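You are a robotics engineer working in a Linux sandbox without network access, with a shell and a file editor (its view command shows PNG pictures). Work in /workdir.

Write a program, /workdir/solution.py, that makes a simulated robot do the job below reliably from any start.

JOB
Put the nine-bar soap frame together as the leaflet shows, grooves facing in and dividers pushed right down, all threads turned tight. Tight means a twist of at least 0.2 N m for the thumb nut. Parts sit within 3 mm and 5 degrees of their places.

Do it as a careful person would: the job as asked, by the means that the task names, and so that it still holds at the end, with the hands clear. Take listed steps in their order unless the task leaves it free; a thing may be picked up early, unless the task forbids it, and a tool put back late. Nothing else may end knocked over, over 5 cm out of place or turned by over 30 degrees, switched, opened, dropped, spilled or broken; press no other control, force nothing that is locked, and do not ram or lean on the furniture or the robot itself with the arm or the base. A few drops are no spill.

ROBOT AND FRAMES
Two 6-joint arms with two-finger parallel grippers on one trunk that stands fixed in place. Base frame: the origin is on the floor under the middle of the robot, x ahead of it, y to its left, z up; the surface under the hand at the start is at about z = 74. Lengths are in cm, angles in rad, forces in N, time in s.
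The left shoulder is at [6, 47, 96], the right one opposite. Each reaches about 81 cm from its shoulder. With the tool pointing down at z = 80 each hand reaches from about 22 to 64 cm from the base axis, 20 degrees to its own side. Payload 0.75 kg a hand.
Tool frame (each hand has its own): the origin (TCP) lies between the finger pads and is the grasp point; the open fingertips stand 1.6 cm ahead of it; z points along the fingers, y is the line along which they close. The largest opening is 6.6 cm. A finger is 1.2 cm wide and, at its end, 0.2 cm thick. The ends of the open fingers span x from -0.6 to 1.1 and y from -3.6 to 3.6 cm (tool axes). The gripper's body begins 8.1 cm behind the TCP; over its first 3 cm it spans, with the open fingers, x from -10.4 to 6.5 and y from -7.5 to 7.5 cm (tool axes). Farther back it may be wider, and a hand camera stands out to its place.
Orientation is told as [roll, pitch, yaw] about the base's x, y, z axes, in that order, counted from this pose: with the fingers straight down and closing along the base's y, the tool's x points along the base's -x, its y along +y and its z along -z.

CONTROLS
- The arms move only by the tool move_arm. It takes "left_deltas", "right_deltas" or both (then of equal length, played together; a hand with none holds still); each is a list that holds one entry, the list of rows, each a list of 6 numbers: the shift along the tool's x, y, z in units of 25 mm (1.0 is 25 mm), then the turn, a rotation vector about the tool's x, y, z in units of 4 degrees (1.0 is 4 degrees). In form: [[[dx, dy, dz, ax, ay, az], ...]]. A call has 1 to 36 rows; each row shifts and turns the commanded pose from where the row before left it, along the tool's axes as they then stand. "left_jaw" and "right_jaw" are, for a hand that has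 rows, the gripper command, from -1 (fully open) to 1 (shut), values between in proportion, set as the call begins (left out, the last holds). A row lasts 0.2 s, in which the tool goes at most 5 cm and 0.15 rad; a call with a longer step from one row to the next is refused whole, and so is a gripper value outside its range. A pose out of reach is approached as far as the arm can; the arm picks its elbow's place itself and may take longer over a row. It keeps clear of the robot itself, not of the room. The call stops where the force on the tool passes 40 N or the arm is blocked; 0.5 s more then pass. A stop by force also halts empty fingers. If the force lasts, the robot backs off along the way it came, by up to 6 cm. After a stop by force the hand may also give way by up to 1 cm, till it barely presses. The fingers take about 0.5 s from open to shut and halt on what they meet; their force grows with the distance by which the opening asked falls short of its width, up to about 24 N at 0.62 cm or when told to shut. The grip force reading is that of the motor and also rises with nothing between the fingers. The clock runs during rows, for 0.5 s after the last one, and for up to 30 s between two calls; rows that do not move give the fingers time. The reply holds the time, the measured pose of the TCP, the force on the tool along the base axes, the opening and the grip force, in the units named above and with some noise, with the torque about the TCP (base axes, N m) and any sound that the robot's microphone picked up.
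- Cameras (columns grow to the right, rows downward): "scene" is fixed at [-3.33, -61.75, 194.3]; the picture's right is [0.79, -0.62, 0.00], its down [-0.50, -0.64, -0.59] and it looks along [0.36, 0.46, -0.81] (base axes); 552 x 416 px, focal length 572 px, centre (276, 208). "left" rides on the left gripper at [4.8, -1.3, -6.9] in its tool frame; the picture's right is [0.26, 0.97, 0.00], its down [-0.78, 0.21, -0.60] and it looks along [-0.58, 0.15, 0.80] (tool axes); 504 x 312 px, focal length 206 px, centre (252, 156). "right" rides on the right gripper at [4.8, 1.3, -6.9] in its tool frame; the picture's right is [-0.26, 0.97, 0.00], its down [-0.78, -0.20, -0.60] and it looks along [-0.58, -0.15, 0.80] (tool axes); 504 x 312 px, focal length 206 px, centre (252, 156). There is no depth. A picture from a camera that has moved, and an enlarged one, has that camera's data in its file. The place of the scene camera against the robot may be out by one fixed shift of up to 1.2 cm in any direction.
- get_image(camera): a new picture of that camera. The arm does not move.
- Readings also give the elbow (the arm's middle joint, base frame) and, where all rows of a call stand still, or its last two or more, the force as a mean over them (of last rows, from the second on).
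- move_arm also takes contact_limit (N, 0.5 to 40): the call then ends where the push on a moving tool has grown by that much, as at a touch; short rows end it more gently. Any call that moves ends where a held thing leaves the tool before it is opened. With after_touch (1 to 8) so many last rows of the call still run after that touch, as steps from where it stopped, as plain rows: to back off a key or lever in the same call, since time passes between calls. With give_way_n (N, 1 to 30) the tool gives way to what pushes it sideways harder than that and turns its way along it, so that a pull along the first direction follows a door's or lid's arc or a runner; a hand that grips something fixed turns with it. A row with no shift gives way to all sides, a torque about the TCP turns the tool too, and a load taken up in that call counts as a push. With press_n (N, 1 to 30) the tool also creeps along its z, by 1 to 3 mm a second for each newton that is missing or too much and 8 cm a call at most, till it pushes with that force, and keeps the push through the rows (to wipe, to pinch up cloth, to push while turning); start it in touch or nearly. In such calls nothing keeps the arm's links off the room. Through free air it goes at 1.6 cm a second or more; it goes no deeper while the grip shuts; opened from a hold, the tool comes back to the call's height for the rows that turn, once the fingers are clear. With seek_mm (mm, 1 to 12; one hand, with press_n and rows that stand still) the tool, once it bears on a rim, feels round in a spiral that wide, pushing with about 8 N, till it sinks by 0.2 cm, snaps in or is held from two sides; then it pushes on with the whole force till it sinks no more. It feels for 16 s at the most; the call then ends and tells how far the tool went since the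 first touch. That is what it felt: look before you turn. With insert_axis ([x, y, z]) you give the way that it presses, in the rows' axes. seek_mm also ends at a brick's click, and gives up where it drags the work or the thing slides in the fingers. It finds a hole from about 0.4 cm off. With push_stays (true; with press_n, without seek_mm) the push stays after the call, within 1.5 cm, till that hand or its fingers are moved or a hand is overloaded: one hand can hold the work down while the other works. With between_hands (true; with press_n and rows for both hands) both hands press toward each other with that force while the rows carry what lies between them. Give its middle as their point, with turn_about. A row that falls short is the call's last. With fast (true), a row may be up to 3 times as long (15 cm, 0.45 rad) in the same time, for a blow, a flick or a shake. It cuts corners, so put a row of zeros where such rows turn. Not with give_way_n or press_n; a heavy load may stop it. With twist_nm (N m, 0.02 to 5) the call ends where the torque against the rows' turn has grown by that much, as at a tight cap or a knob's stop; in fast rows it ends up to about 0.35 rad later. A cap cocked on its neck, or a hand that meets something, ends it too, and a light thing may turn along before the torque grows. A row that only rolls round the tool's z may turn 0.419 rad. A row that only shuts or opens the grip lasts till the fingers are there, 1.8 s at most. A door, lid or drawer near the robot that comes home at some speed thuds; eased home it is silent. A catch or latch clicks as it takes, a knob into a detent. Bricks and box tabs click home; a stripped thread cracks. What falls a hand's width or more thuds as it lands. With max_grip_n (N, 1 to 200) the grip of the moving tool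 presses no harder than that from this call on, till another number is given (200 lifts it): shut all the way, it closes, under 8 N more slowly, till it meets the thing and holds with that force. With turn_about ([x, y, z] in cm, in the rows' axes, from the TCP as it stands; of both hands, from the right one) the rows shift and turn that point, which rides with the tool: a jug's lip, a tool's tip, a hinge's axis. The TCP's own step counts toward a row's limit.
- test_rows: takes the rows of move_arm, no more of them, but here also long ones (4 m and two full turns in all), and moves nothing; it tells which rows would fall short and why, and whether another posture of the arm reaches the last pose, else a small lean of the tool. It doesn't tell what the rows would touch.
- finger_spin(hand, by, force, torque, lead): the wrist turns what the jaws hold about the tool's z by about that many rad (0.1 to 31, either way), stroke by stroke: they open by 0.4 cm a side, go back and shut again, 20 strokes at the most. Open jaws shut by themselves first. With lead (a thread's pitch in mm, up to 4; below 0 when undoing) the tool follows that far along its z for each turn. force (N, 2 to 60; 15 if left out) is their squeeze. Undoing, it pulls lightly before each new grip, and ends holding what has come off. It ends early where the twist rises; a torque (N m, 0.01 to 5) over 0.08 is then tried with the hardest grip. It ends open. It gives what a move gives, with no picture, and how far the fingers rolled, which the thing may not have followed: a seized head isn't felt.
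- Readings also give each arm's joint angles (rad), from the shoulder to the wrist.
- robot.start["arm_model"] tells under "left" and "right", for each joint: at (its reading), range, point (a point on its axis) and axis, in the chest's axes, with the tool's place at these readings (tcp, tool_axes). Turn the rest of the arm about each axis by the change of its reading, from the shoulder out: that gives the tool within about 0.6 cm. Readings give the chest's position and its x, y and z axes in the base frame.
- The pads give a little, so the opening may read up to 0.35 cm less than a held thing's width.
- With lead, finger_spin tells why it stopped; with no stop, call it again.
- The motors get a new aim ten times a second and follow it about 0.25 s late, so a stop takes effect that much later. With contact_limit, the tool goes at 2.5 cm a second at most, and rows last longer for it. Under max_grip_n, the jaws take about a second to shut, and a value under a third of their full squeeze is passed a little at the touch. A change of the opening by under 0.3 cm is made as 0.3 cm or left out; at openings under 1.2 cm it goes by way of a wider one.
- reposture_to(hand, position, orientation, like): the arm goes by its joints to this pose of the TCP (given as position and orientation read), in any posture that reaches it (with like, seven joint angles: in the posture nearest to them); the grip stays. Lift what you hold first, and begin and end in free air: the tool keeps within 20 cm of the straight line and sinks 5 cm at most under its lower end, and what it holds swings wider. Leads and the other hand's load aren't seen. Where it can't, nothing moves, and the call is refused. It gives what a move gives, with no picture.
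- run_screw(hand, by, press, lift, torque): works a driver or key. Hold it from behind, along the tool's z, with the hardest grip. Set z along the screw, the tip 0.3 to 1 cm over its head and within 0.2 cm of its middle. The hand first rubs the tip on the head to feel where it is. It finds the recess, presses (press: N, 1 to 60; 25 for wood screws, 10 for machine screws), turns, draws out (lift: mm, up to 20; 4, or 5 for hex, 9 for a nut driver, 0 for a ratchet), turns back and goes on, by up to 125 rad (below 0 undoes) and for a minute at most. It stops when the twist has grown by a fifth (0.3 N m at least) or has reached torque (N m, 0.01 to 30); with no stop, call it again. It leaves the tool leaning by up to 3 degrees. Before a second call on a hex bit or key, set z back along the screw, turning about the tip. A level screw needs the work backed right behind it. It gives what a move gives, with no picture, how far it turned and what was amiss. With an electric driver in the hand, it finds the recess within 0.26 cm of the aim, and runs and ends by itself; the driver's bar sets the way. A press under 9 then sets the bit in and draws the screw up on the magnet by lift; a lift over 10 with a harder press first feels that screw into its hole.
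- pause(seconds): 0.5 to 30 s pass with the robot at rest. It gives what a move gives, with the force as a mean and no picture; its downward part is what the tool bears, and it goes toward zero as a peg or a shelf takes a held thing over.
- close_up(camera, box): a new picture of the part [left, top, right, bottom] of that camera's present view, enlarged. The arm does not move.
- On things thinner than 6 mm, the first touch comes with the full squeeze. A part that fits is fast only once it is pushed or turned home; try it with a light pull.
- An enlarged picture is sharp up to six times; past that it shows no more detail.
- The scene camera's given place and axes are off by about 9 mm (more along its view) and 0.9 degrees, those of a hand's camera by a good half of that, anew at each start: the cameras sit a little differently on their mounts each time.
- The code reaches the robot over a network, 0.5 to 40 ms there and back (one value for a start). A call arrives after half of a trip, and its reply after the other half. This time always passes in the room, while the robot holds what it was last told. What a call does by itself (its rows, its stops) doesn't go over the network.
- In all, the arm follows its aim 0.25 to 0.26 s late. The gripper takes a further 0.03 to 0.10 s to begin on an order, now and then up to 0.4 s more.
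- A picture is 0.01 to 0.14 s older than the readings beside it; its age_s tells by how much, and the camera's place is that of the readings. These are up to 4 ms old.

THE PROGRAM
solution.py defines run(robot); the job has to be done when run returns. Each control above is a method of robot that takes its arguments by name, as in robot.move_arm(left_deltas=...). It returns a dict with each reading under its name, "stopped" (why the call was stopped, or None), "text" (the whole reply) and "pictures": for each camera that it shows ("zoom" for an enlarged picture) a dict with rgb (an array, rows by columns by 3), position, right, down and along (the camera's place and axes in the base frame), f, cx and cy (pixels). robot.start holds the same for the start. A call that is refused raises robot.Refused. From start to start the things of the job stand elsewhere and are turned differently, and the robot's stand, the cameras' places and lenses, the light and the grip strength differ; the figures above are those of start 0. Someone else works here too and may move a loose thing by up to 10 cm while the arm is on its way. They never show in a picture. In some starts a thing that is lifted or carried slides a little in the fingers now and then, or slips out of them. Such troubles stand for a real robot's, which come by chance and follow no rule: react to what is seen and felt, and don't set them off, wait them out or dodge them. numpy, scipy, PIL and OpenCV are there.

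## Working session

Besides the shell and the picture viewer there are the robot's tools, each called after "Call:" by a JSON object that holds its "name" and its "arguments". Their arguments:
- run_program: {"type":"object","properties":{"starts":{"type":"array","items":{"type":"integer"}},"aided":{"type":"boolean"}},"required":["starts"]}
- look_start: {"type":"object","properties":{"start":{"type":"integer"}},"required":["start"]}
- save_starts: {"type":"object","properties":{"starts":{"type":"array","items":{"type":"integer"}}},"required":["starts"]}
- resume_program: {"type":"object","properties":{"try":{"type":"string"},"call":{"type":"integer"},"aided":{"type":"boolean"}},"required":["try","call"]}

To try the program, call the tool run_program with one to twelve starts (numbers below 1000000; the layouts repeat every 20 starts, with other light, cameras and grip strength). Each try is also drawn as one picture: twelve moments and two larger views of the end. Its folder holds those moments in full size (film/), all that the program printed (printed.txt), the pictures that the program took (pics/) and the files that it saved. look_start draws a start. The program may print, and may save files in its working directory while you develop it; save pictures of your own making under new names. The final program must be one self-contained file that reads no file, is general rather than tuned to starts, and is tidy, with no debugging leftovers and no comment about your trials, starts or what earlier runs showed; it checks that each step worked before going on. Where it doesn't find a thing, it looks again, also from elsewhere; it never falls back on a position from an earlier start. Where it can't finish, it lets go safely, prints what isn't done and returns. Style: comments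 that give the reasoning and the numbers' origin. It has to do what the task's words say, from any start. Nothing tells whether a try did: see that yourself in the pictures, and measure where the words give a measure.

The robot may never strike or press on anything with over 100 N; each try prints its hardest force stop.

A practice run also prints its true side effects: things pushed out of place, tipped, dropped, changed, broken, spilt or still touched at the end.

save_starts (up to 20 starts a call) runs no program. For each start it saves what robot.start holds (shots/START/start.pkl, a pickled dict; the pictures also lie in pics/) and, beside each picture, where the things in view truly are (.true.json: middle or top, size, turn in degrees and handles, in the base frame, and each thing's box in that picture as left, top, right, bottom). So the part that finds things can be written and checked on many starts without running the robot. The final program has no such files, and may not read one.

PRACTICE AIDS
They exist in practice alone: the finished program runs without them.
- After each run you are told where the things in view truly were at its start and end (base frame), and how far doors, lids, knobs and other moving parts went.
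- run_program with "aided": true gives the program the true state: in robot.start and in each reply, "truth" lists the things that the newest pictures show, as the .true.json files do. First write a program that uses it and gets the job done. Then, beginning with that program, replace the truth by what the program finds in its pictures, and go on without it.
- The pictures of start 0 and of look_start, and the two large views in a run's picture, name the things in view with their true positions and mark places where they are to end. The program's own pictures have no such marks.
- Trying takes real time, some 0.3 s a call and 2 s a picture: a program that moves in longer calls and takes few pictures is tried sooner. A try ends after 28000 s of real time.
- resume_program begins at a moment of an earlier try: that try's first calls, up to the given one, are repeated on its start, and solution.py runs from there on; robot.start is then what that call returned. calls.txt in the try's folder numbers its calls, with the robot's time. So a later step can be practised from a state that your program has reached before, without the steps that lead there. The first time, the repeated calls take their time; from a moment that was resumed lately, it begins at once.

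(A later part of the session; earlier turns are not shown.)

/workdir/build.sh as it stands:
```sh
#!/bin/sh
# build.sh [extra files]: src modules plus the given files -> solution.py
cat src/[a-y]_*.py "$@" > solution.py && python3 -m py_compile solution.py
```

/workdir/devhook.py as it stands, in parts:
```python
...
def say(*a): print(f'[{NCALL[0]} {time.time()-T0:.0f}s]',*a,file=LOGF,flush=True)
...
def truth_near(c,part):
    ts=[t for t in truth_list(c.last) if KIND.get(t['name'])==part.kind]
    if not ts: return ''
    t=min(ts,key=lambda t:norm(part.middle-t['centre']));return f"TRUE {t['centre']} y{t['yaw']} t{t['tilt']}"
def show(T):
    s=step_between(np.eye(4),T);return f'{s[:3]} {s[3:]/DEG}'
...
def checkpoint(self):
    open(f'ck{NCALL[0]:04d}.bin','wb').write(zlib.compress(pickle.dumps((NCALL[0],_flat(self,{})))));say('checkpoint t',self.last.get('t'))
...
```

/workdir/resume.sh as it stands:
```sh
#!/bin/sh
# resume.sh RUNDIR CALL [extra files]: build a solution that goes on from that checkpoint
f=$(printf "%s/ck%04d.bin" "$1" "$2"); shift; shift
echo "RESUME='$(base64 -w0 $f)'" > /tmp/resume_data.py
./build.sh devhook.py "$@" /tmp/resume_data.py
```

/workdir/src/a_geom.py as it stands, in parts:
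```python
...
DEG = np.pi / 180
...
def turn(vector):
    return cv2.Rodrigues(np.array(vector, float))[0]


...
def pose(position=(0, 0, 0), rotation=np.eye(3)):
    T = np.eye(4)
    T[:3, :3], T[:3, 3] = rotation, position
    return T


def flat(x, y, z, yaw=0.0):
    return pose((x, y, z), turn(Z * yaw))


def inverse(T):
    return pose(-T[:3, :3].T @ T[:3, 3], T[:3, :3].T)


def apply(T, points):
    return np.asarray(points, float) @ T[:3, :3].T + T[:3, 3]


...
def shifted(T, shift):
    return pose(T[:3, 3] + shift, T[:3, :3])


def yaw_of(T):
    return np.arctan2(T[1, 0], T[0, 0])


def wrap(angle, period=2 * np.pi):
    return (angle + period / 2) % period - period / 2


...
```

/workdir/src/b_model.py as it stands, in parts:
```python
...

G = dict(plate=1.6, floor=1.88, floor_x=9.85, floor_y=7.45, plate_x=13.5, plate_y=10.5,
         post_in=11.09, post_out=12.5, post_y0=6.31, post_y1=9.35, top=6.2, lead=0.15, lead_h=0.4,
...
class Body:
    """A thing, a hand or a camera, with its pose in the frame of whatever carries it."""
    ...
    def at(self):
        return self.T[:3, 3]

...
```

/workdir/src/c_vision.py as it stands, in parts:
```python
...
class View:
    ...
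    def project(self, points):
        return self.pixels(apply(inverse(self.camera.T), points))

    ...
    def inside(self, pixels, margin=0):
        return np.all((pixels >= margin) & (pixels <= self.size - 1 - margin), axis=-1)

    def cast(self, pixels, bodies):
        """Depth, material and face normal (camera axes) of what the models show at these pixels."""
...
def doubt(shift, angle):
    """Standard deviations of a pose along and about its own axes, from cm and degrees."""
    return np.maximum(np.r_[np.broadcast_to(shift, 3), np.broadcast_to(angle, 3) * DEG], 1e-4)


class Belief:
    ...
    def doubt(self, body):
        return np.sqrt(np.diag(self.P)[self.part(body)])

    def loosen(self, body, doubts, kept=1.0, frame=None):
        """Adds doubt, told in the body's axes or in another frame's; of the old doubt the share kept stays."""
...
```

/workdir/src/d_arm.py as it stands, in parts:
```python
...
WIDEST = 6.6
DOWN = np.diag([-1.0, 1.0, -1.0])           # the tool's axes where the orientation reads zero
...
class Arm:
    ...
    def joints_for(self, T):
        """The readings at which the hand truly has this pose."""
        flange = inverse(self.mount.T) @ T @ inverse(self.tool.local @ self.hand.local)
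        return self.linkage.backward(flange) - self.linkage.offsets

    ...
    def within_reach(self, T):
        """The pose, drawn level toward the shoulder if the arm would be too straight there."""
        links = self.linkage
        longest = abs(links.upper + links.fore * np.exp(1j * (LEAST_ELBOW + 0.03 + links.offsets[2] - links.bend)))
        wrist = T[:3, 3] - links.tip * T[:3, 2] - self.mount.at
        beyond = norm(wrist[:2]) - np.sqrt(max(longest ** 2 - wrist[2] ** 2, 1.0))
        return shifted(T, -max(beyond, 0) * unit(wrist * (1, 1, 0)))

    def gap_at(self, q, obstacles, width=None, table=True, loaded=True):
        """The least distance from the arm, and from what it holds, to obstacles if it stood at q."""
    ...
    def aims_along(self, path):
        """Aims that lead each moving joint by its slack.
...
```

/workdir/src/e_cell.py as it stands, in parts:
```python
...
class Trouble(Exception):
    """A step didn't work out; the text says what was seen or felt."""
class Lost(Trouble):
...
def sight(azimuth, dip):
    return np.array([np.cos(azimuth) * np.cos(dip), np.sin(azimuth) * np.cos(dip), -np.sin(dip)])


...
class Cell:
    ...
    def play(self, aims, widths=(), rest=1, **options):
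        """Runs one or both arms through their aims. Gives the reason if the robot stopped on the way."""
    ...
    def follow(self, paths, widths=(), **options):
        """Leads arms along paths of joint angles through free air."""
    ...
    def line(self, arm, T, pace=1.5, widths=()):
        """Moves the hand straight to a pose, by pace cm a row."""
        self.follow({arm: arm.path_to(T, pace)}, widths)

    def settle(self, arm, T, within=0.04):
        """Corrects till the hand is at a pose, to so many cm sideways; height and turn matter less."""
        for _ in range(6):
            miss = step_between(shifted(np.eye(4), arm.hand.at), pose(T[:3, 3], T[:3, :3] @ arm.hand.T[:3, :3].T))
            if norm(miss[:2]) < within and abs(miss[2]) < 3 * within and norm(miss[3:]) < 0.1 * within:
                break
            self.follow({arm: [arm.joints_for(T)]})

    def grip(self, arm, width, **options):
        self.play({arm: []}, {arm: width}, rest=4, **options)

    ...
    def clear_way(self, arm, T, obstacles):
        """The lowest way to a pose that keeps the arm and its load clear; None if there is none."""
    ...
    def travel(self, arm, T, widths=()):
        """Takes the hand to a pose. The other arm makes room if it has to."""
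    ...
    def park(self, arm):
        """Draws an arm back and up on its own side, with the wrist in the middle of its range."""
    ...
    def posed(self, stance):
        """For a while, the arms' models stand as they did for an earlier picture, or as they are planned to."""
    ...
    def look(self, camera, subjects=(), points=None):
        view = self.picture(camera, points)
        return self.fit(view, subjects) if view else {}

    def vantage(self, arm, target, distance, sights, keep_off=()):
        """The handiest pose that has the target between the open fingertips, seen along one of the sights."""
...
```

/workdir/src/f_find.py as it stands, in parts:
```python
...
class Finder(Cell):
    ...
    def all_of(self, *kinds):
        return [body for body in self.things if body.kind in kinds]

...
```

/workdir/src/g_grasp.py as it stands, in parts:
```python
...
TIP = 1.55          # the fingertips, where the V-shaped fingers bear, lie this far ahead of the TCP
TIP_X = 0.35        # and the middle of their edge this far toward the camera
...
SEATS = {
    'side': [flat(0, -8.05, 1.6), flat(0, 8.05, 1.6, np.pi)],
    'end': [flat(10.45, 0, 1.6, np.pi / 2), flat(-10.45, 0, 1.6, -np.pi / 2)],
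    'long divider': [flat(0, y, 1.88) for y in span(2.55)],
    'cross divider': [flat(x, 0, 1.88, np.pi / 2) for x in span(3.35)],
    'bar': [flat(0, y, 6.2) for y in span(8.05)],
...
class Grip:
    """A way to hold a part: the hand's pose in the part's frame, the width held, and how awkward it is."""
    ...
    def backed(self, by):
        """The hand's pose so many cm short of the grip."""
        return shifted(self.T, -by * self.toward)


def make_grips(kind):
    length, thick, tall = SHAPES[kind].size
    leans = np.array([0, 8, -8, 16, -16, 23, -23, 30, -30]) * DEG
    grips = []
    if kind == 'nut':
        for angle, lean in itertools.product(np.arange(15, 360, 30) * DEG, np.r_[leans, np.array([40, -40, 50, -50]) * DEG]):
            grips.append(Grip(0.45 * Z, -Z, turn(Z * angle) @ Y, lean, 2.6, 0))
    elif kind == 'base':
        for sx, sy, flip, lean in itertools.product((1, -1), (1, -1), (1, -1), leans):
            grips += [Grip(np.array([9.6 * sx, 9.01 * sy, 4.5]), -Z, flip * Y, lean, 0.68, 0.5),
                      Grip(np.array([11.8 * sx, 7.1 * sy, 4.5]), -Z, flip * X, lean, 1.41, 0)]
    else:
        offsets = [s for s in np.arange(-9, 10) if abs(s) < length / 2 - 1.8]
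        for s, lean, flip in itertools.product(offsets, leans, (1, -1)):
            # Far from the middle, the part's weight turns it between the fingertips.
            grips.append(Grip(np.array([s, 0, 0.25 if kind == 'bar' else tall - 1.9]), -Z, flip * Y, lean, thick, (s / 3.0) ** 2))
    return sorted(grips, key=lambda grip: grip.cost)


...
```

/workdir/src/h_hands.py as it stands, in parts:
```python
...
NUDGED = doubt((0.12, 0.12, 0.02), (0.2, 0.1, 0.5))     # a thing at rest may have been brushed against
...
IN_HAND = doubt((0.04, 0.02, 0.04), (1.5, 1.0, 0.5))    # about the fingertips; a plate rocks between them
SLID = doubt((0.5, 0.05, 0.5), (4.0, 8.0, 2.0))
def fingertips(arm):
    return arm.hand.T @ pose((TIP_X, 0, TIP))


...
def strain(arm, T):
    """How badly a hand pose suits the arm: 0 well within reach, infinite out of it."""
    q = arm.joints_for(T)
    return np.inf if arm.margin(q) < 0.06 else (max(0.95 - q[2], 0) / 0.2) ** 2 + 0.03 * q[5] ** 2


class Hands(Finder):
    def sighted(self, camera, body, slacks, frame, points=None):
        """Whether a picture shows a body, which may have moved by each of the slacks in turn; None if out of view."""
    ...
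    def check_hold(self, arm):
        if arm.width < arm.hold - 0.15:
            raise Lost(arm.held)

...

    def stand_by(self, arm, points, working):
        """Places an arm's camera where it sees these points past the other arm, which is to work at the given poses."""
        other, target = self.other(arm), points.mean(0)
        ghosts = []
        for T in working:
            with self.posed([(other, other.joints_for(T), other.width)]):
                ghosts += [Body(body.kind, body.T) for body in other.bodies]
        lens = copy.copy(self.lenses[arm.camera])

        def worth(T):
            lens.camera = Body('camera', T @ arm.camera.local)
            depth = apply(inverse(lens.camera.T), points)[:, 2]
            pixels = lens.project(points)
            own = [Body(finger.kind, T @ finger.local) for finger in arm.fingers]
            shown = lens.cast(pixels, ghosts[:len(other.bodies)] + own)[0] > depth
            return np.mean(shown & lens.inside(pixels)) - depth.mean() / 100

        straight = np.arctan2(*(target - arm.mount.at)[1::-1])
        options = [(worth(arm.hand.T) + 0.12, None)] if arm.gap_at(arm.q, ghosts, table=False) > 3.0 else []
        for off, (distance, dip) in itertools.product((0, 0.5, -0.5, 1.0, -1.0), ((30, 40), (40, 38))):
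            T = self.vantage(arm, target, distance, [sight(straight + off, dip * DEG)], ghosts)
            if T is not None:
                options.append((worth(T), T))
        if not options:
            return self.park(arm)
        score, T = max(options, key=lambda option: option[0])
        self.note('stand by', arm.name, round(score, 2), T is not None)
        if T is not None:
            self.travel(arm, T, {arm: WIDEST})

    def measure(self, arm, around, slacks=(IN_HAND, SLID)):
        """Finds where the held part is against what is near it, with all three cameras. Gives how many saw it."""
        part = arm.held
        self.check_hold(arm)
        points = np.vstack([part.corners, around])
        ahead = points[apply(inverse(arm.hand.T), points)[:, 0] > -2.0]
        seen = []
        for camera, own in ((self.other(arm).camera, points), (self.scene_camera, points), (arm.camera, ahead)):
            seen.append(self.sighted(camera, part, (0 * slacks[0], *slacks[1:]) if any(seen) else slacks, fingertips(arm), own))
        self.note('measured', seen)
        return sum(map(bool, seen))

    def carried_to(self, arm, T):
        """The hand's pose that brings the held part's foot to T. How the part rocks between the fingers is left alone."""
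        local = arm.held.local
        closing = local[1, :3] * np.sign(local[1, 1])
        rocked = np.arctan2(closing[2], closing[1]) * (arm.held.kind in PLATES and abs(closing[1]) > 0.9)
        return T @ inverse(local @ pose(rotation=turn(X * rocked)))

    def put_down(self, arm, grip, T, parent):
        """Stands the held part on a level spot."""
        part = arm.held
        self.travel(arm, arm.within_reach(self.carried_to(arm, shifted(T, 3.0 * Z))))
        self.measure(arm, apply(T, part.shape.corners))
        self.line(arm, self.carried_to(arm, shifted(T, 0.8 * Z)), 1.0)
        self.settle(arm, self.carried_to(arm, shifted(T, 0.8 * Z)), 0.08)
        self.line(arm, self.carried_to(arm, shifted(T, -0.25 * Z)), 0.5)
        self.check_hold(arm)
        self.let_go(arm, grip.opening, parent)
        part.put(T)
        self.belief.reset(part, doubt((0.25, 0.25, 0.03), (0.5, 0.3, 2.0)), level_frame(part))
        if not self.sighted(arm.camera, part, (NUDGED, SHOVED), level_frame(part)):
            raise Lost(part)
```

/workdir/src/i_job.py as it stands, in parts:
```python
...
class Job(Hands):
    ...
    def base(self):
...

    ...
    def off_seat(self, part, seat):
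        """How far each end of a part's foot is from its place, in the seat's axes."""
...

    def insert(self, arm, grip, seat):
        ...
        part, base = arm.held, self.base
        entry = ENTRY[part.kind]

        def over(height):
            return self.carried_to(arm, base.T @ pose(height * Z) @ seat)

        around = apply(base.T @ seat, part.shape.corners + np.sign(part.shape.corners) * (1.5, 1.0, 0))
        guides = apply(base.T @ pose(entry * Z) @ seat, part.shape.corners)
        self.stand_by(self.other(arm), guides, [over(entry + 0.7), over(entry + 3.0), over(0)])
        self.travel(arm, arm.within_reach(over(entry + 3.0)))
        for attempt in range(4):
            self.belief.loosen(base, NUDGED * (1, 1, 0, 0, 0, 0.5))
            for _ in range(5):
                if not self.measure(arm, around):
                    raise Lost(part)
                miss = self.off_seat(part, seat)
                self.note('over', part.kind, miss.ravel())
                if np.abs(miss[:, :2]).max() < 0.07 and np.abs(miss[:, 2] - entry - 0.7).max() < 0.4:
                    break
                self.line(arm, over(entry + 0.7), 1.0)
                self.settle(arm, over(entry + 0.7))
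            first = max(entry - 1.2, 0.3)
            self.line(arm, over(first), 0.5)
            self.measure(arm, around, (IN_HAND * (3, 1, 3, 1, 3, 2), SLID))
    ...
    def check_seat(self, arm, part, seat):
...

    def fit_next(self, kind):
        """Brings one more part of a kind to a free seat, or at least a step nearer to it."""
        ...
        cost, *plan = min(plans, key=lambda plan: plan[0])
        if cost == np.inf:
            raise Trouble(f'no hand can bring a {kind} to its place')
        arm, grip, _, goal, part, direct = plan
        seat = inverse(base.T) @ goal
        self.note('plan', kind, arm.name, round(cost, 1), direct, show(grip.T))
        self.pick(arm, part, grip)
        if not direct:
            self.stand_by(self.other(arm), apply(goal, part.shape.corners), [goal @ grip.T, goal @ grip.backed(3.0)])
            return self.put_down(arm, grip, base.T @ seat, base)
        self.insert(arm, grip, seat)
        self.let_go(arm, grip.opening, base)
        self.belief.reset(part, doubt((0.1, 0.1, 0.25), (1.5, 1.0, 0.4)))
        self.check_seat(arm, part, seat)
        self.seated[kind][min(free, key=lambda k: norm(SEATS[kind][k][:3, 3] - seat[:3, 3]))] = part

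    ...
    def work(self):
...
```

```bash
cd /workdir && ls runs/019_start22/pics | tail -22 | head -12; sed -n 165,172p runs/019_start22/calls.txt | cut -c1-220; python3 mont.py view/a.png 2 1 runs/019_start22/pics/*16[89]* runs/019_start22/pics/*170* 2>&1 | tail -1; cat mont.py
```

```text
202_right.json
202_right.png
204_right.json
204_right.png
205_zoom.json
205_zoom.png
208_right.json
208_right.png
209_right.json
209_right.png
211_right.json
211_right.png
165 281.1 s move_arm
166 283.0 s move_arm
167 285.8 s move_arm
168 289.8 s move_arm
169 295.9 s move_arm
170 295.9 s close_up
171 299.7 s move_arm
172 299.7 s get_image
PIL.UnidentifiedImageError: cannot identify image file 'runs/019_start22/pics/169_zoom.json'
import sys
from PIL import Image
def mont(files,out,cols=3,scale=1.0):
    ims=[Image.open(f).convert('RGB') for f in files]
    if scale!=1: ims=[i.resize((int(i.width*scale),int(i.height*scale)),Image.LANCZOS) for i in ims]
    w=max(i.width for i in ims);h=max(i.height for i in ims)
    rows=(len(ims)+cols-1)//cols
    W=Image.new('RGB',(w*min(cols,len(ims)),h*rows))
    for j,im in enumerate(ims): W.paste(im,((j%cols)*w,(j//cols)*h))
    W.save(out)
if __name__=='__main__':
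    mont(sys.argv[4:],sys.argv[1],int(sys.argv[2]),float(sys.argv[3]))
```

```bash
cd /workdir && python3 mont.py view/a.png 2 0.6 runs/019_start22/o0170.jpg runs/019_start20/o0529.jpg runs/019_start20/o0571.jpg runs/019_start20/o0573.jpg 2>&1 | tail -1; ls runs/019_start20/o05[2-7]*
```

```text
FileNotFoundError: [Errno 2] No such file or directory: 'runs/019_start20/o0571.jpg'
runs/019_start20/o0528.jpg
runs/019_start20/o0529.jpg
runs/019_start20/o0536.jpg
runs/019_start20/o0539.jpg
runs/019_start20/o0542.jpg
runs/019_start20/o0544.jpg
runs/019_start20/o0546.jpg
runs/019_start20/o0554.jpg
runs/019_start20/o0555.jpg
runs/019_start20/o0563.jpg
runs/019_start20/o0564.jpg
runs/019_start20/o0572.jpg
runs/019_start20/o0573.jpg
```

View /workdir/view/a.png

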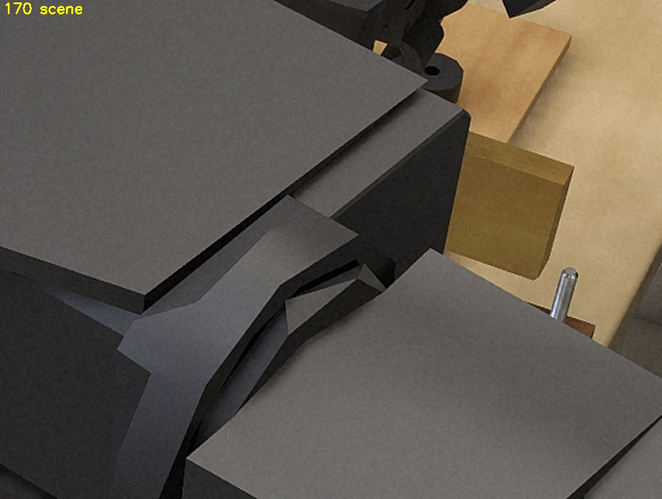

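```bash
cd /workdir && python3 mont.py view/a.png 2 0.7 runs/019_start20/o0528.jpg runs/019_start20/o0529.jpg runs/019_start20/o0572.jpg runs/019_start20/o0573.jpg 2>&1 | tail -1
```

```text
(no output)
```

View /workdir/view/a.png

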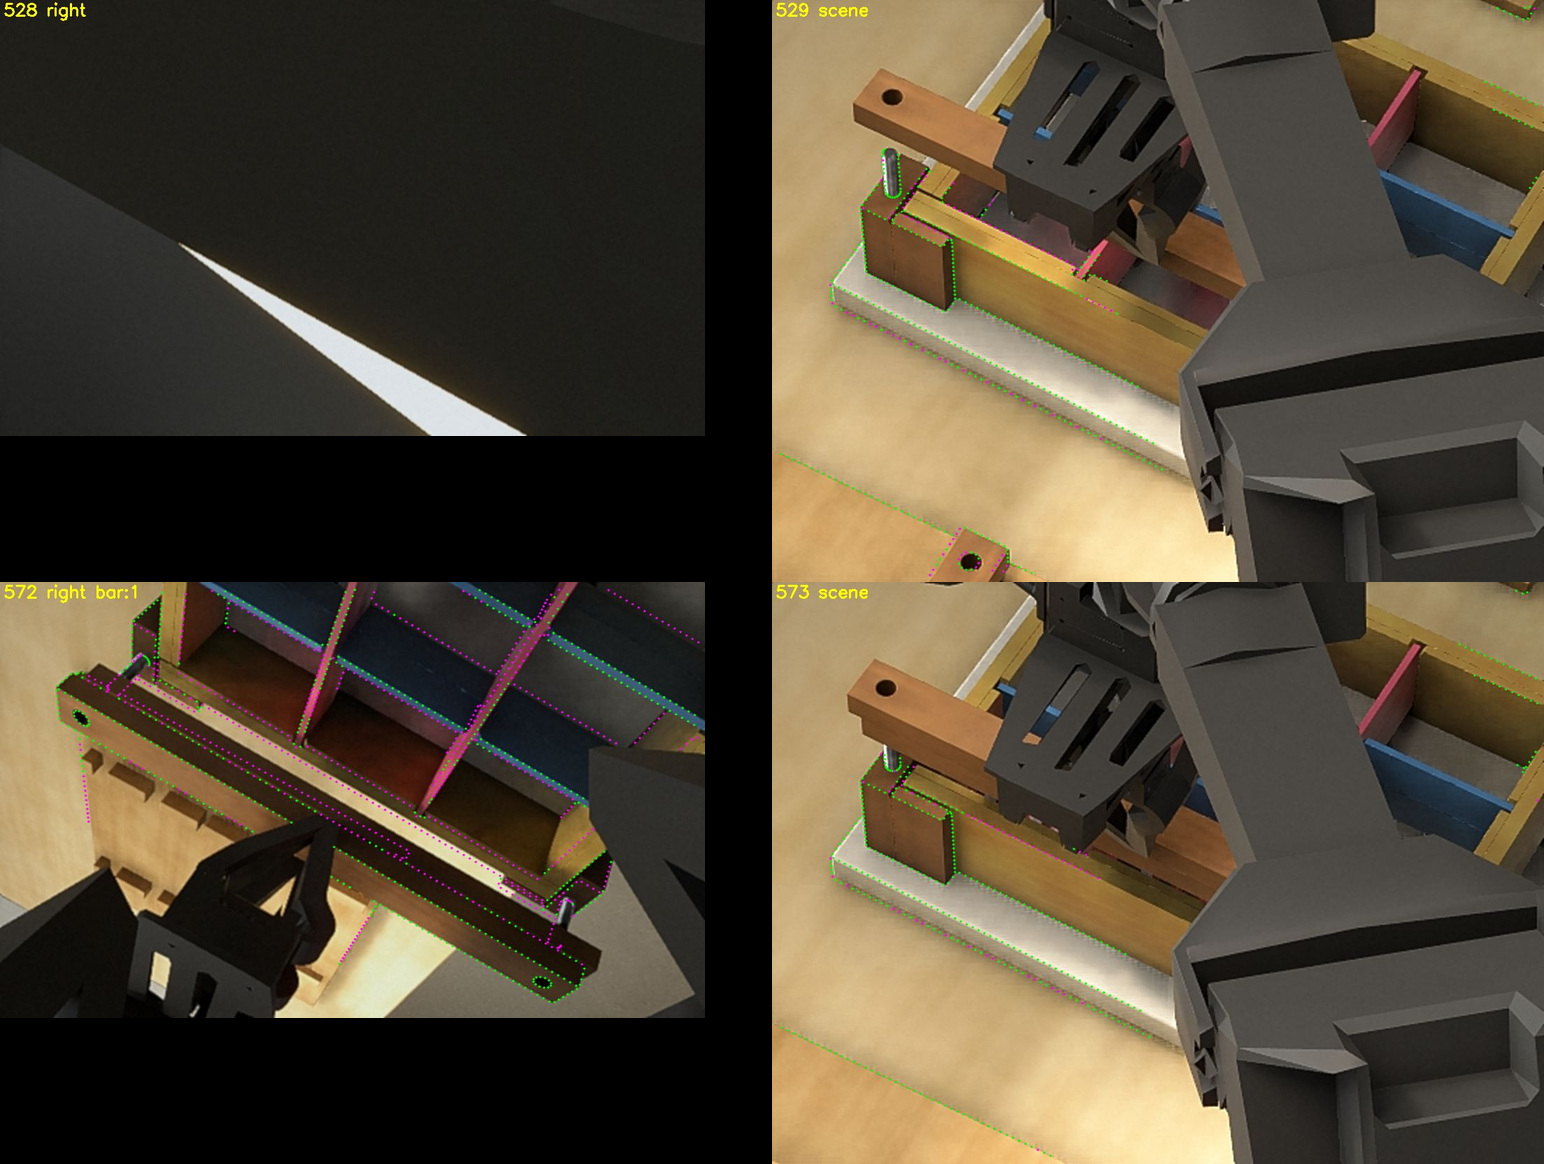

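```bash
cd /workdir && python3 - <<'E'
import re
p='src/h_hands.py';s=open(p).read()
a=s.index("    def stand_by(");b=s.index("    def carried_to(")
s=s[:a]+'''    def stand_by(self, arm, points, working):
        """Places an arm's camera where it sees these points past the other arm, which is to work at the given poses."""
        other, target = self.other(arm), points.mean(0)
        ghosts = []
        for T in working:
            with self.posed([(other, other.joints_for(T), other.width)]):
                ghosts += [Body(body.kind, body.T) for body in other.bodies]
        lens = copy.copy(self.lenses[arm.camera])

        def worth(T):
            lens.camera = Body('camera', T @ arm.camera.local)
            depth = apply(inverse(lens.camera.T), points)[:, 2]
            pixels = lens.project(points)
            own = [Body(finger.kind, T @ finger.local) for finger in arm.fingers]
            shown = lens.cast(pixels, ghosts[:len(other.bodies)] + own + self.all_of('base'))[0] > depth - 0.3
            return np.mean(shown & lens.inside(pixels)) - depth.mean() / 100

        straight = np.arctan2(*(target - arm.mount.at)[1::-1])
        options = [(worth(arm.hand.T) + 0.12, None)] if arm.gap_at(arm.q, ghosts, table=False) > 2.0 else []
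        for off, (distance, dip) in itertools.product((0, 0.5, -0.5, 1.0, -1.0), ((22, 42), (30, 40), (40, 38))):
            T = self.vantage(arm, target, distance, [sight(straight + off, dip * DEG)], ghosts)
            if T is not None:
                options.append((worth(T), T))
        for score, T in sorted(options, key=lambda option: -option[0]):
            path = T is not None and self.clear_way(arm, T, self.obstacles)
            if path or T is None:
                self.note('stand by', arm.name, round(score, 2), T is not None)
                return path and self.follow({arm: path}, {arm: WIDEST})
        self.park(arm)

    def measure(self, arm, around, slacks=(IN_HAND, SLID)):
        """Finds where the held part is against what is near it, with all three cameras. Gives how many saw it."""
        part = arm.held
        self.check_hold(arm)
        points = np.vstack([apply(part.T, part.shape.points), around])
        seen = []
        for camera in (self.other(arm).camera, arm.camera, self.scene_camera):
            shown = self.shown(camera, points)
            if len(shown) > 0.05 * len(points):
                seen.append(self.sighted(camera, part, (0 * slacks[0], *slacks[1:]) if any(seen) else slacks, fingertips(arm), shown))
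            else:
                seen.append('-')
        self.note('measured', [int(v) if v in (True, False) else v for v in seen])
        return sum(v is True or v is np.True_ for v in seen)

    def shown(self, camera, points):
        """Those of the points that are in a camera's view and not behind an arm."""
        lens = self.lenses[camera]
        pixels = lens.project(points)
        depth = apply(inverse(camera.T), points)[:, 2]
        arms = [body for arm in self.arms for body in (arm.fingers if arm.camera is camera else arm.bodies)]
        return points[lens.inside(pixels) & (depth > 2.0) & (lens.cast(pixels, arms)[0] > depth - 0.3)]

'''+s[b:]
s=s.replace("""                seen.append('-')
""","""                seen.append(None)
""")
s=s.replace("""        self.travel(arm, arm.within_reach(self.carried_to(arm, shifted(T, 3.0 * Z))))
        self.measure(""","""        self.travel(arm, arm.within_reach(self.carried_to(arm, shifted(T, 3.0 * Z))))
        self.stand_by(self.other(arm), apply(T, part.shape.corners), [arm.hand.T, self.carried_to(arm, T)])
        self.measure(""")
open(p,'w').write(s)
p='src/i_job.py';s=open(p).read()
s=s.replace("""        self.stand_by(self.other(arm), guides, [over(entry + 0.7), over(entry + 3.0), over(0)])
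        self.travel(arm, arm.within_reach(over(entry + 3.0)))
""","""        self.travel(arm, arm.within_reach(over(entry + 3.0)))
        self.stand_by(self.other(arm), guides, [over(entry + 0.7), over(entry + 3.0), over(0)])
""")
s=s.replace("""            self.stand_by(self.other(arm), apply(goal, part.shape.corners), [goal @ grip.T, goal @ grip.backed(3.0)])
""","")
s=s.replace("""                if not self.measure(arm, around):
                    raise Lost(part)
""","""                if not self.measure(arm, around):
                    raise Trouble(f'no camera shows the {part.kind} in the hand')
""")
open(p,'w').write(s)
E
cat > exp.py <<'E'

def experiment(job):
    def txt(): say(job.last['text'].replace('\n',' | ')[:700])
    arm=job.arms[1];part=job.seated['cross divider'][0] or job.seated['cross divider'][1]
    for part in job.seated['cross divider']:
      for x in (2.55,-2.55):
        P=apply(part.T,(x,0,4.2))
        best=min(((strain(arm,U),U) for U in [pose(P,turn(Z*(yaw_of(part.T)+a))@DOWN)@pose((-TIP_X,0,-TIP)) for a in np.arange(45,360,90)*DEG]),key=lambda e:e[0])
        U=best[1];say('strain',best[0])
        job.travel(arm,shifted(U,2*Z),{arm:0.0});job.settle(arm,shifted(U,.5*Z),.1)
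        z0=arm.hand.at.copy()
        job.play({arm:[]},rest=10,press_n=15);txt()
        say('pressed',arm.hand.at-U[:3,3],job.last['right_wrist_force'])
        arm.aim=arm.q
        job.play({arm:[]},rest=3);say('after',arm.hand.at-U[:3,3],job.last['right_wrist_force'])
        job.line(arm,shifted(U,3*Z));say('up',arm.hand.at-U[:3,3],job.last['right_wrist_force'])
    job.park(arm)
    for k in ('long divider','cross divider'):
        for part,seat in zip(job.seated[k],SEATS[k]): job.check_seat(arm,part,seat)
    job.checkpoint()
    Job.work(job)
E
./resume.sh runs/019_start20 511 exp.py; sed -n 509,513p runs/019_start20/calls.txt
```

```text
509 781.6 s get_image
510 782.3 s close_up
511 783.0 s close_up
512 789.3 s move_arm
513 792.4 s move_arm
```

Call:
{"name": "resume_program", "arguments": {"try": "019_start20", "call": 511, "aided": true}}

```text
start 20: the program ran to its end; ended at 1016 s after 143 calls; force stops 0; side effects: none; picture: runs/020_start20/film.png
truly, at the start (base frame, cm): frame base middle [51.7, -1.7, 78.4], turned 170.0 degrees; frame side middle [53.2, 30.9, 77.1], turned -88.0 degrees; frame side middle [57.6, 31.0, 77.1], turned -88.0 degrees; frame end middle [53.8, -27.5, 77.1], turned -90.0 degrees; frame end middle [58.2, -27.5, 77.1], turned -90.0 degrees; long divider middle [45.6, 30.7, 76.9], turned -88.0 degrees; long divider middle [49.2, 30.8, 76.9], turned -88.0 degrees; cross divider middle [46.2, -27.5, 76.9], turned -90.0 degrees; cross divider middle [49.8, -27.5, 76.9], turned -90.0 degrees; clamp bar middle [41.4, 30.5, 76.2], turned -88.0 degrees; clamp bar middle [30.6, 28.8, 74.6], turned -95.0 degrees; thumb nut middle [32.0, -6.2, 74.8], turned -146.0 degrees; thumb nut middle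 [39.7, -25.1, 75.6], turned 90.0 degrees; thumb nut middle [38.5, -30.6, 75.6], turned -5.0 degrees; thumb nut middle [69.7, -37.5, 74.8], turned -123.0 degrees; long parts rack middle [47.6, 30.7, 75.1], turned -88.0 degrees
truly, at the end (base frame, cm): frame base middle [40.1, -0.5, 78.4], turned 180.0 degrees; frame side middle [40.2, 7.6, 77.9], turned 0.0 degrees; frame side middle [40.1, -8.5, 77.9], turned 180.0 degrees; frame end middle [29.7, -0.4, 77.9], turned 90.0 degrees; frame end middle [50.6, -0.6, 77.9], turned -90.0 degrees; long divider middle [40.2, 2.1, 78.1], turned 0.0 degrees; long divider middle [40.2, -3.0, 78.1], turned 180.0 degrees; cross divider middle [36.8, -0.5, 78.1], turned -90.0 degrees; cross divider middle [43.5, -0.5, 78.1], turned -90.0 degrees; clamp bar middle [40.2, -8.4, 80.8], turned 180.0 degrees; clamp bar middle [40.1, 7.6, 80.8], turned 0.0 degrees; thumb nut middle [32.4, 51.8, 74.8], turned -88.0 degrees; thumb nut middle [39.6, -25.1, 75.6], turned 90.0 degrees; thumb nut middle [38.4, -30.6, 75.6], turned -5.0 degrees; thumb nut middle [69.7, -37.5, 74.8], turned -123.0 degrees; short parts rack middle [48.1, -27.5, 75.1], turned -90.0 degrees
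 [np.True_, np.True_, np.True_] [ 0.07  0.06 -0.01  0.07  0.06 -0.01] TRUE [40.2, -8.4, 80.8] y180.0 t0
[654 384s] checkpoint t 1015.0
[654 384s] end
```

```bash
cd /workdir && cut -c1-330 runs/020_start20/log.txt | head -70
```

```text
[511 261s] strain 1.2412822138148238
[516 266s] t: 799.3 | left_position: [33.39, 40.0, 105.9] | left_orientation: [-0.014, -0.016, -0.25] | left_wrist_force: [-0.4, 0.0, -1.6] | left_mean force: [-1.08, 0.17, -0.26] | left_ft_torque: [0.01, -0.03, 0.04] | left_grip_width: 6.58 | left_grasp_force: 0.0 | left_joint angles: [0.239, -0.262, 0.0, 1.855, 0.014, 1.534, -
[516 266s] pressed [ 0.28  0.15 -0.05] [-0.7, -2.4, 15.7]
[517 267s] after [ 0.28  0.15 -0.05] [-0.4, -2.8, 15.7]
[518 268s] up [-0.35 -0.21  1.48] [-7.1, -10.1, -0.7]
[518 268s] strain 0.001333180195292833
[525 274s] t: 819.8 | left_position: [33.41, 40.0, 105.89] | left_orientation: [-0.014, -0.016, -0.251] | left_wrist_force: [0.0, 0.1, 0.2] | left_mean force: [-0.49, 0.2, 0.03] | left_ft_torque: [0.02, -0.01, 0.0] | left_grip_width: 6.58 | left_grasp_force: 0.1 | left_joint angles: [0.239, -0.262, 0.0, 1.854, 0.014, 1.534, -0.0
[525 274s] pressed [0.38 0.43 0.01] [-0.3, -1.6, 16.8]
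[526 275s] after [0.37 0.43 0.  ] [0.1, -1.9, 16.2]
[527 276s] up [-0.59 -0.54  0.75] [2.6, 3.5, -1.4]
[527 276s] strain inf
[535 282s] t: 837.9 | left_position: [33.42, 39.99, 105.87] | left_orientation: [-0.014, -0.016, -0.251] | left_wrist_force: [-1.0, 0.1, -0.1] | left_mean force: [-0.38, 0.11, -0.05] | left_ft_torque: [0.03, 0.0, 0.01] | left_grip_width: 6.58 | left_grasp_force: 0.0 | left_joint angles: [0.239, -0.26, 0.0, 1.854, 0.014, 1.534, -
[535 282s] pressed [-0.97 -1.4  -1.6 ] [-1.7, -2.7, 17.9]
[536 283s] after [-0.94 -1.4  -1.61] [-2.6, -4.5, 17.8]
[537 284s] up [-1.43 -1.66  1.93] [2.4, 2.6, 1.0]
[537 284s] strain 1.486191388065106
[544 289s] t: 851.9 | left_position: [33.42, 40.0, 105.86] | left_orientation: [-0.014, -0.014, -0.251] | left_wrist_force: [-0.5, 0.3, -0.1] | left_mean force: [-0.38, 0.01, 0.02] | left_ft_torque: [0.0, 0.0, -0.01] | left_grip_width: 6.58 | left_grasp_force: 0.1 | left_joint angles: [0.239, -0.26, 0.0, 1.854, 0.014, 1.534, -0.
[544 289s] pressed [ 0.4   0.38 -0.14] [1.9, 2.7, 18.4]
[545 290s] after [ 0.4   0.39 -0.14] [0.8, 1.6, 18.1]
[546 291s] up [-0.17 -0.23  1.45] [-9.0, -10.6, 0.5]
[550 294s] seated long divider [None, np.True_, np.True_] [ 0.09 -0.15  0.12  0.09 -0.18  0.16] TRUE [40.1, -3.0, 78.1] y180.0 t0
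[553 296s] seated long divider [None, np.True_, np.True_] [-20.4   -0.17   0.16  20.6   -0.17   0.16] TRUE [40.2, 2.1, 78.1] y0.0 t0
[556 299s] seated cross divider [None, np.True_, np.True_] [ 0.01 -0.03  0.26  0.01 -0.12  0.14] TRUE [36.8, -0.5, 78.1] y-90.0 t0
[559 301s] seated cross divider [None, np.True_, np.True_] [-0.02 -0.06  0.23 -0.02 -0.05  0.2 ] TRUE [43.5, -0.5, 78.1] y-90.0 t0
[559 301s] checkpoint t 860.7
[559 302s] plan bar left 0.1 True [-0.35  0.    1.8 ] [180.   0.   0.]
[568 308s] shut bar 1.87 [ 0.    0.06 -0.02] [ 0.07 -0.16  0.03]
[570 312s] stand by right 0.61 True
[573 316s] measured [1, 1, None]
[573 316s] over bar [ 0.18 -0.12  5.1   0.19 -0.14  4.91]
[582 321s] measured [1, 1, None]
[582 321s] over bar [ 0.02 -0.02  3.23  0.02 -0.01  3.2 ]
[585 323s] measured [1, 1, None]
[585 323s] entered [ 0.04 -0.04  1.45  0.04 -0.03  1.44]
[586 324s] down [ 0.03 -0.05  0.01  0.03 -0.06  0.12]
[592 328s] seated bar [np.True_, np.True_, np.True_] [ 0.04 -0.02  0.06  0.04 -0.04  0.01] TRUE [40.1, 7.6, 80.8] y0.0 t0
[592 328s] checkpoint t 915.8
[592 330s] plan bar left 6.0 False [-1.76  0.    1.81] [178.25   0.    25.05]
[599 334s] shut bar 1.87 [-0.03 -0.02 -0.01] [ 0.06 -0.09 -0.25]
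[601 338s] stand by right 0.7 True
[605 344s] measured [1, 1, 1]
[612 349s] checkpoint t 956.0
[612 349s] plan bar right 0.1 True [0.35 0.   1.8 ] [  0. 180.   0.]
[623 357s] shut bar 1.87 [-0.05  0.04  0.04] [-0.18 -0.23 -0.05]
[625 360s] stand by left 0.7 True
[629 363s] measured [1, 1, 1]
[629 363s] over bar [0.08 0.15 5.75 0.08 0.19 5.76]
[639 370s] measured [1, 1, 1]
[639 370s] over bar [0.07 0.12 3.43 0.07 0.   3.32]
[643 374s] measured [1, 1, 1]
[643 374s] over bar [0.05 0.02 3.4  0.05 0.03 3.31]
[647 378s] measured [0, 1, 1]
[647 378s] entered [0.01 0.06 1.17 0.01 0.04 1.34]
[648 380s] down [ 0.04  0.02 -0.02  0.04  0.03 -0.01]
[654 384s] seated bar [np.True_, np.True_, np.True_] [ 0.07  0.06 -0.01  0.07  0.06 -0.01] TRUE [40.2, -8.4, 80.8] y180.0 t0
[654 384s] checkpoint t 1015.0
[654 384s] end
```

```bash
cd /workdir
sed -i "s/floor=1.88/floor=2.0/" src/b_model.py && sed -i "s/1\.88/2.0/g; s/4\.32/4.2/g" src/g_grasp.py && python3 - <<'E'
p='/workdir/src/g_grasp.py';s=open(p).read()
s=s.replace("Grip(0.45 * Z, -Z, turn(Z * angle) @ Y, lean, 2.6, 0)","Grip(0.55 * Z, -Z, turn(Z * angle) @ Y, lean, 2.6, 0)")
open(p,'w').write(s)
E
cat > exp.py <<'E'

def stroke_for(self, arm, T):
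    best = (0.0, None, None)
    for lean in np.array([0, 8, -8, 16, -16, 23, -23, 30, -30, 38, -38]) * DEG:
        grip = Grip(0.65 * Z, -Z, Y, lean, 2.6, 0)
        run, last = [], None
        for angle in -np.arange(72) * 10 * DEG:
            U = T @ flat(0, 0, 0, angle) @ grip.T
            q = arm.joints_for(U)
            good = strain(arm, U) < 1.5
            run = (run if run and np.abs(q - last).max() < 0.6 else []) + [angle] if good else []
            last = q
            if run and (run[0] - run[-1]) - 2 * abs(lean) > best[0]:
                best = ((run[0] - run[-1]) - 2 * abs(lean), grip, (run[0], run[-1]))
    return best

def experiment(job):
    self=job
    def tq(): return f"F {job.last[arm.name+'_wrist_force']} T {job.last[arm.name+'_ft_torque']} w {arm.width} lag {np.round((arm.aim-arm.q)*1000)}"
    def tr():
        job.look(arm.camera,[]);return truth_near(job,nut)+f' base {job.base.at[:2]} nut {job.off_seat(nut,seat)[0]}'
    for k,seat in enumerate(SEATS['nut']):
        for arm in job.arms:
            w,g,r=stroke_for(job,arm,job.base.T@seat);say(k,(job.base.T@seat)[:2,3],arm.name,round(w,2),g and show(g.T),r and np.array(r)/DEG)
    job.fit_next('nut');job.checkpoint()
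    k=[i for i,p in enumerate(job.seated['nut']) if p][0];nut=job.seated['nut'][k];seat=SEATS['nut'][k]
    arm=max(job.arms,key=lambda a:stroke_for(job,a,job.base.T@seat)[0])
    _,grip,(a0,a1)=stroke_for(job,arm,job.base.T@seat)
    h=job.off_seat(nut,seat)[0,2]
    at=lambda a,dz=0: job.base.T@pose((h+dz)*Z)@seat@flat(0,0,0,a)@grip.T
    job.travel(arm,at(a0,3),{arm:WIDEST});say(tr())
    job.line(arm,at(a0),1.0,{arm:3.6});total=0
    for n in range(9):
        job.settle(arm,at(a0),.06);job.grip(arm,0.0);say('shut',show(inverse(at(a0))@arm.hand.T),tq())
        angles=np.linspace(a0,a1,int((a0-a1)/.125)+2)[1:]
        stopped=job.play({arm:arm.aims_along([arm.joints_for(at(a,-.1)) for a in angles])},rest=0,twist_nm=.12)
        now=a0+wrap(yaw_of(inverse(at(a0))@arm.hand.T)*-1-(a1-a0)/2)+(a1-a0)/2;total+=a0-now
        say('stroke',n,round(total,2),show(inverse(at(now))@arm.hand.T),tq())
        if stopped: break
        job.grip(arm,3.6)
        job.follow({arm:[arm.joints_for(at(a)) for a in angles[::-1]]+[arm.joints_for(at(a0))]})
        job.belief.loosen(nut,doubt((.02,.02,.1),(.1,.1,15)));job.belief.loosen(job.base,NUDGED);say(tr());h=max(h-.09,0)
    job.checkpoint()
    for n in range(24):
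        now-=.03
        job.play({arm:[arm.joints_for(at(now,-.1))]},rest=1);say('step',n,round(yaw_of(arm.hand.T),3),tq())
    job.grip(arm,3.6);job.line(arm,at(now,3),1.0,{arm:WIDEST});say(tr())
E
./resume.sh runs/020_start20 654 exp.py
```

```text
(no output)
```

Call:
{"name": "resume_program", "arguments": {"try": "020_start20", "call": 654, "aided": true}}

```text
start 20: the program ran to its end; ended at 1129 s after 69 calls; force stops 0; side effects: none; picture: runs/021_start20/film.png
truly, at the start (base frame, cm): frame base middle [51.7, -1.7, 78.4], turned 170.0 degrees; frame side middle [53.2, 30.9, 77.1], turned -88.0 degrees; frame side middle [57.6, 31.0, 77.1], turned -88.0 degrees; frame end middle [53.8, -27.5, 77.1], turned -90.0 degrees; frame end middle [58.2, -27.5, 77.1], turned -90.0 degrees; long divider middle [45.6, 30.7, 76.9], turned -88.0 degrees; long divider middle [49.2, 30.8, 76.9], turned -88.0 degrees; cross divider middle [46.2, -27.5, 76.9], turned -90.0 degrees; cross divider middle [49.8, -27.5, 76.9], turned -90.0 degrees; clamp bar middle [41.4, 30.5, 76.2], turned -88.0 degrees; clamp bar middle [30.6, 28.8, 74.6], turned -95.0 degrees; thumb nut middle [32.0, -6.2, 74.8], turned -146.0 degrees; thumb nut middle [39.7, -25.1, 75.6], turned 90.0 degrees; thumb nut middle [38.5, -30.6, 75.6], turned -5.0 degrees; thumb nut middle [69.7, -37.5, 74.8], turned -123.0 degrees; long parts rack middle [47.6, 30.7, 75.1], turned -88.0 degrees
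truly, at the end (base frame, cm): frame base middle [40.1, -0.4, 78.4], turned 179.0 degrees; frame side middle [40.3, 7.7, 77.9], turned -1.0 degrees; frame side middle [40.1, -8.4, 77.9], turned 179.0 degrees; frame end middle [29.8, -0.2, 77.9], turned 89.0 degrees; frame end middle [50.6, -0.5, 77.9], turned -91.0 degrees; long divider middle [40.2, 2.2, 78.1], turned -1.0 degrees; long divider middle [40.2, -3.0, 78.1], turned 179.0 degrees; cross divider middle [36.9, -0.4, 78.1], turned -90.0 degrees; cross divider middle [43.5, -0.5, 78.1], turned -91.0 degrees; clamp bar middle [40.1, -8.3, 80.8], turned 179.0 degrees; clamp bar middle [40.2, 7.7, 80.8], turned -1.0 degrees; thumb nut middle [28.4, 7.8, 82.7], turned 4.0 degrees; thumb nut middle [39.6, -25.1, 75.6], turned 90.0 degrees; thumb nut middle [38.4, -30.6, 75.6], turned -5.0 degrees; thumb nut middle [69.7, -37.5, 74.8], turned -123.0 degrees; long parts rack middle [47.5, 30.7, 75.1], turned -88.0 degrees
, 0.0, 0.08] w 2.42 lag [-2. -5.  3. -4. -8. 17.]
[723 167s] TRUE [28.4, 7.8, 82.7] y4.0 t0 base [40.53  0.08] nut [-0.03 -0.01  0.64]
[723 167s] end
```

```bash
cd /workdir && cut -c1-230 runs/021_start20/log.txt | head -90
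```

```text
[654 92s] 0 [28.77 -8.06] left 1.71 [-0.09  0.    2.4 ] [  0. 164.   0.] [-360. -490.]
[654 92s] 0 [28.77 -8.06] right 5.76 [0.35 0.   2.2 ] [  0. 180.   0.] [-130. -460.]
[654 92s] 1 [28.64  8.04] left 5.59 [0.35 0.   2.2 ] [  0. 180.   0.] [-260. -580.]
[654 93s] 1 [28.64  8.04] right 1.88 [-0.09  0.    2.4 ] [  0. 164.   0.] [-220. -360.]
[654 93s] 2 [52.37 -7.86] left 0.0 None None
[654 93s] 2 [52.37 -7.86] right 1.64 [-0.28  0.    2.45] [  0. 157.   0.] [-250. -390.]
[654 93s] 3 [52.24  8.24] left 1.54 [-0.09  0.    2.4 ] [  0. 164.   0.] [-340. -460.]
[654 93s] 3 [52.24  8.24] right 0.0 None None
[654 104s] plan nut left 0.0 True [ 0.25 -0.25  2.1 ] [ 68.88 166.3    0.  ]
[666 113s] shut nut 2.5 [-0.02 -0.07 -0.02] [-0.1  -0.06  0.15]
[669 118s] stand by right 0.48 True
[672 122s] measured [1, 0, None]
[672 122s] over nut [-0.03  0.36  3.75 -0.03  0.36  3.75]
[681 129s] measured [1, 0, None]
[681 129s] over nut [ 0.02 -0.06  2.17  0.02 -0.06  2.17]
[684 131s] measured [1, 1, None]
[684 131s] entered [-0.03 -0.03  0.65 -0.03 -0.03  0.65]
[690 136s] seated nut [np.True_, np.True_, None] [-0.03 -0.01  0.64 -0.03 -0.01  0.64] TRUE [28.3, 7.6, 82.8] y-151.0 t0
[690 136s] checkpoint t 1081.8
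[692 139s] TRUE [28.3, 7.6, 82.8] y-151.0 t0 base [40.52  0.08] nut [-0.03 -0.01  0.64]
[695 141s] shut [-0.04 -0.    0.1 ] [-0.07 -0.13 -0.04] F [-0.4, 1.2, 0.2] T [-0.17, -0.08, -0.02] w 2.44 lag [ 0. -1.  0.  0. -2.  0.]
[696 148s] stopped: stopped in row 26 (left hand): the torque grew by the amount asked; the commanded pose is now the measured one
[696 148s] stroke 0 2.92 [0.12 0.13 0.19] [-0.41  0.31  0.  ] F [1.4, -1.1, 4.0] T [0.06, 0.38, -0.03] w 2.42 lag [0. 0. 0. 0. 0. 0.]
[696 148s] checkpoint t 1103.4
[697 149s] step 0 1.954 F [2.8, -2.7, 2.1] T [0.27, -0.03, 0.03] w 2.42 lag [-1. -2. -0. -7. -3. 12.]
[698 150s] step 1 1.926 F [1.7, -2.8, 2.0] T [0.36, -0.12, 0.04] w 2.42 lag [-1. -1. -2. -5. -1. 12.]
[699 150s] step 2 1.891 F [0.1, 1.1, 0.7] T [0.26, -0.29, 0.02] w 2.42 lag [-2. -1. -2. -3. -1.  5.]
[700 151s] step 3 1.873 F [0.4, 1.1, 0.2] T [0.05, -0.01, 0.05] w 2.42 lag [-2. -2. -1. -4. -2. 18.]
[701 152s] step 4 1.835 F [1.5, -2.3, 3.3] T [0.31, -0.19, 0.03] w 2.42 lag [-3. -1. -2. -2. -1.  8.]
[702 153s] step 5 1.814 F [-0.3, 1.4, 0.8] T [0.07, 0.0, 0.06] w 2.42 lag [-2. -2.  0. -4. -3. 19.]
[703 153s] step 6 1.781 F [0.8, 1.0, 1.1] T [0.03, 0.06, 0.05] w 2.42 lag [-2. -2. -0. -3. -3. 15.]
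[704 154s] step 7 1.749 F [-0.9, 1.7, -0.1] T [-0.1, -0.06, 0.06] w 2.42 lag [-2. -3.  1. -3. -4. 13.]
[705 155s] step 8 1.722 F [1.8, -2.7, 0.5] T [0.07, 0.05, 0.05] w 2.42 lag [-2. -2.  0. -3. -4. 16.]
[706 156s] step 9 1.695 F [2.1, -2.4, 0.9] T [0.06, 0.04, 0.07] w 2.42 lag [-2. -2.  0. -4. -4. 19.]
[707 156s] step 10 1.662 F [1.8, -1.8, 1.2] T [0.06, 0.11, 0.1] w 2.42 lag [-2. -2. -1. -4. -2. 16.]
[708 157s] step 11 1.634 F [0.5, 1.7, -0.2] T [-0.12, 0.04, 0.08] w 2.42 lag [-2. -3.  1. -3. -4. 18.]
[709 157s] step 12 1.599 F [0.1, 1.3, 0.4] T [-0.14, 0.03, 0.04] w 2.42 lag [-2. -2.  0. -4. -3. 13.]
[710 158s] step 13 1.574 F [0.2, 2.3, -0.8] T [-0.12, 0.03, 0.06] w 2.42 lag [-2. -3.  1. -3. -5. 19.]
[711 158s] step 14 1.54 F [0.9, 1.3, 0.5] T [-0.11, 0.0, 0.04] w 2.42 lag [-2. -2.  0. -4. -4. 15.]
[712 159s] step 15 1.515 F [0.4, 1.9, -0.3] T [-0.13, 0.03, 0.1] w 2.42 lag [-1. -3.  1. -5. -5. 21.]
[713 160s] step 16 1.487 F [-0.3, 1.9, 1.8] T [-0.05, 0.04, 0.08] w 2.42 lag [-2. -3.  1. -4. -5. 23.]
[714 161s] step 17 1.452 F [-0.1, 2.3, 1.9] T [-0.05, 0.06, 0.06] w 2.42 lag [-1. -3.  1. -5. -6. 19.]
[715 161s] step 18 1.42 F [-0.9, 3.8, 0.3] T [-0.05, -0.07, 0.05] w 2.42 lag [-2. -3.  1. -3. -5. 14.]
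[716 162s] step 19 1.395 F [0.3, 1.8, 1.7] T [-0.06, -0.02, 0.08] w 2.42 lag [-2. -3.  2. -2. -6. 19.]
[717 163s] step 20 1.36 F [1.6, -0.7, 2.9] T [0.08, 0.05, 0.08] w 2.42 lag [-2. -4.  2. -3. -7. 14.]
[718 163s] step 21 1.334 F [-1.8, 1.5, 1.8] T [-0.07, 0.0, 0.08] w 2.42 lag [-3. -4.  3. -3. -7. 18.]
[719 164s] step 22 1.306 F [-0.4, 2.6, 2.6] T [-0.06, 0.01, 0.06] w 2.42 lag [-3. -4.  3. -3. -7. 20.]
[720 165s] step 23 1.272 F [0.7, 1.9, 1.7] T [-0.06, 0.0, 0.08] w 2.42 lag [-2. -5.  3. -4. -8. 17.]
[723 167s] TRUE [28.4, 7.8, 82.7] y4.0 t0 base [40.53  0.08] nut [-0.03 -0.01  0.64]
[723 167s] end
```

```bash
cd /workdir && python3 - <<'E'
s=open('exp.py').read()
a=s.index("    for k,seat in enumerate(SEATS");b=s.index("    k=[i for")
s=s[:a]+s[b:]
s=s.replace("twist_nm=.12","twist_nm=.25").replace("if stopped: break","if stopped and total>15: break").replace("for a in angles[::-1]]","for a in angles[::-1] if a>now]").replace("range(24)","range(16)").replace("now-=.03","now-=.05")
open('exp.py','w').write(s)
E
./resume.sh runs/021_start20 690 exp.py
```

```text
(no output)
```

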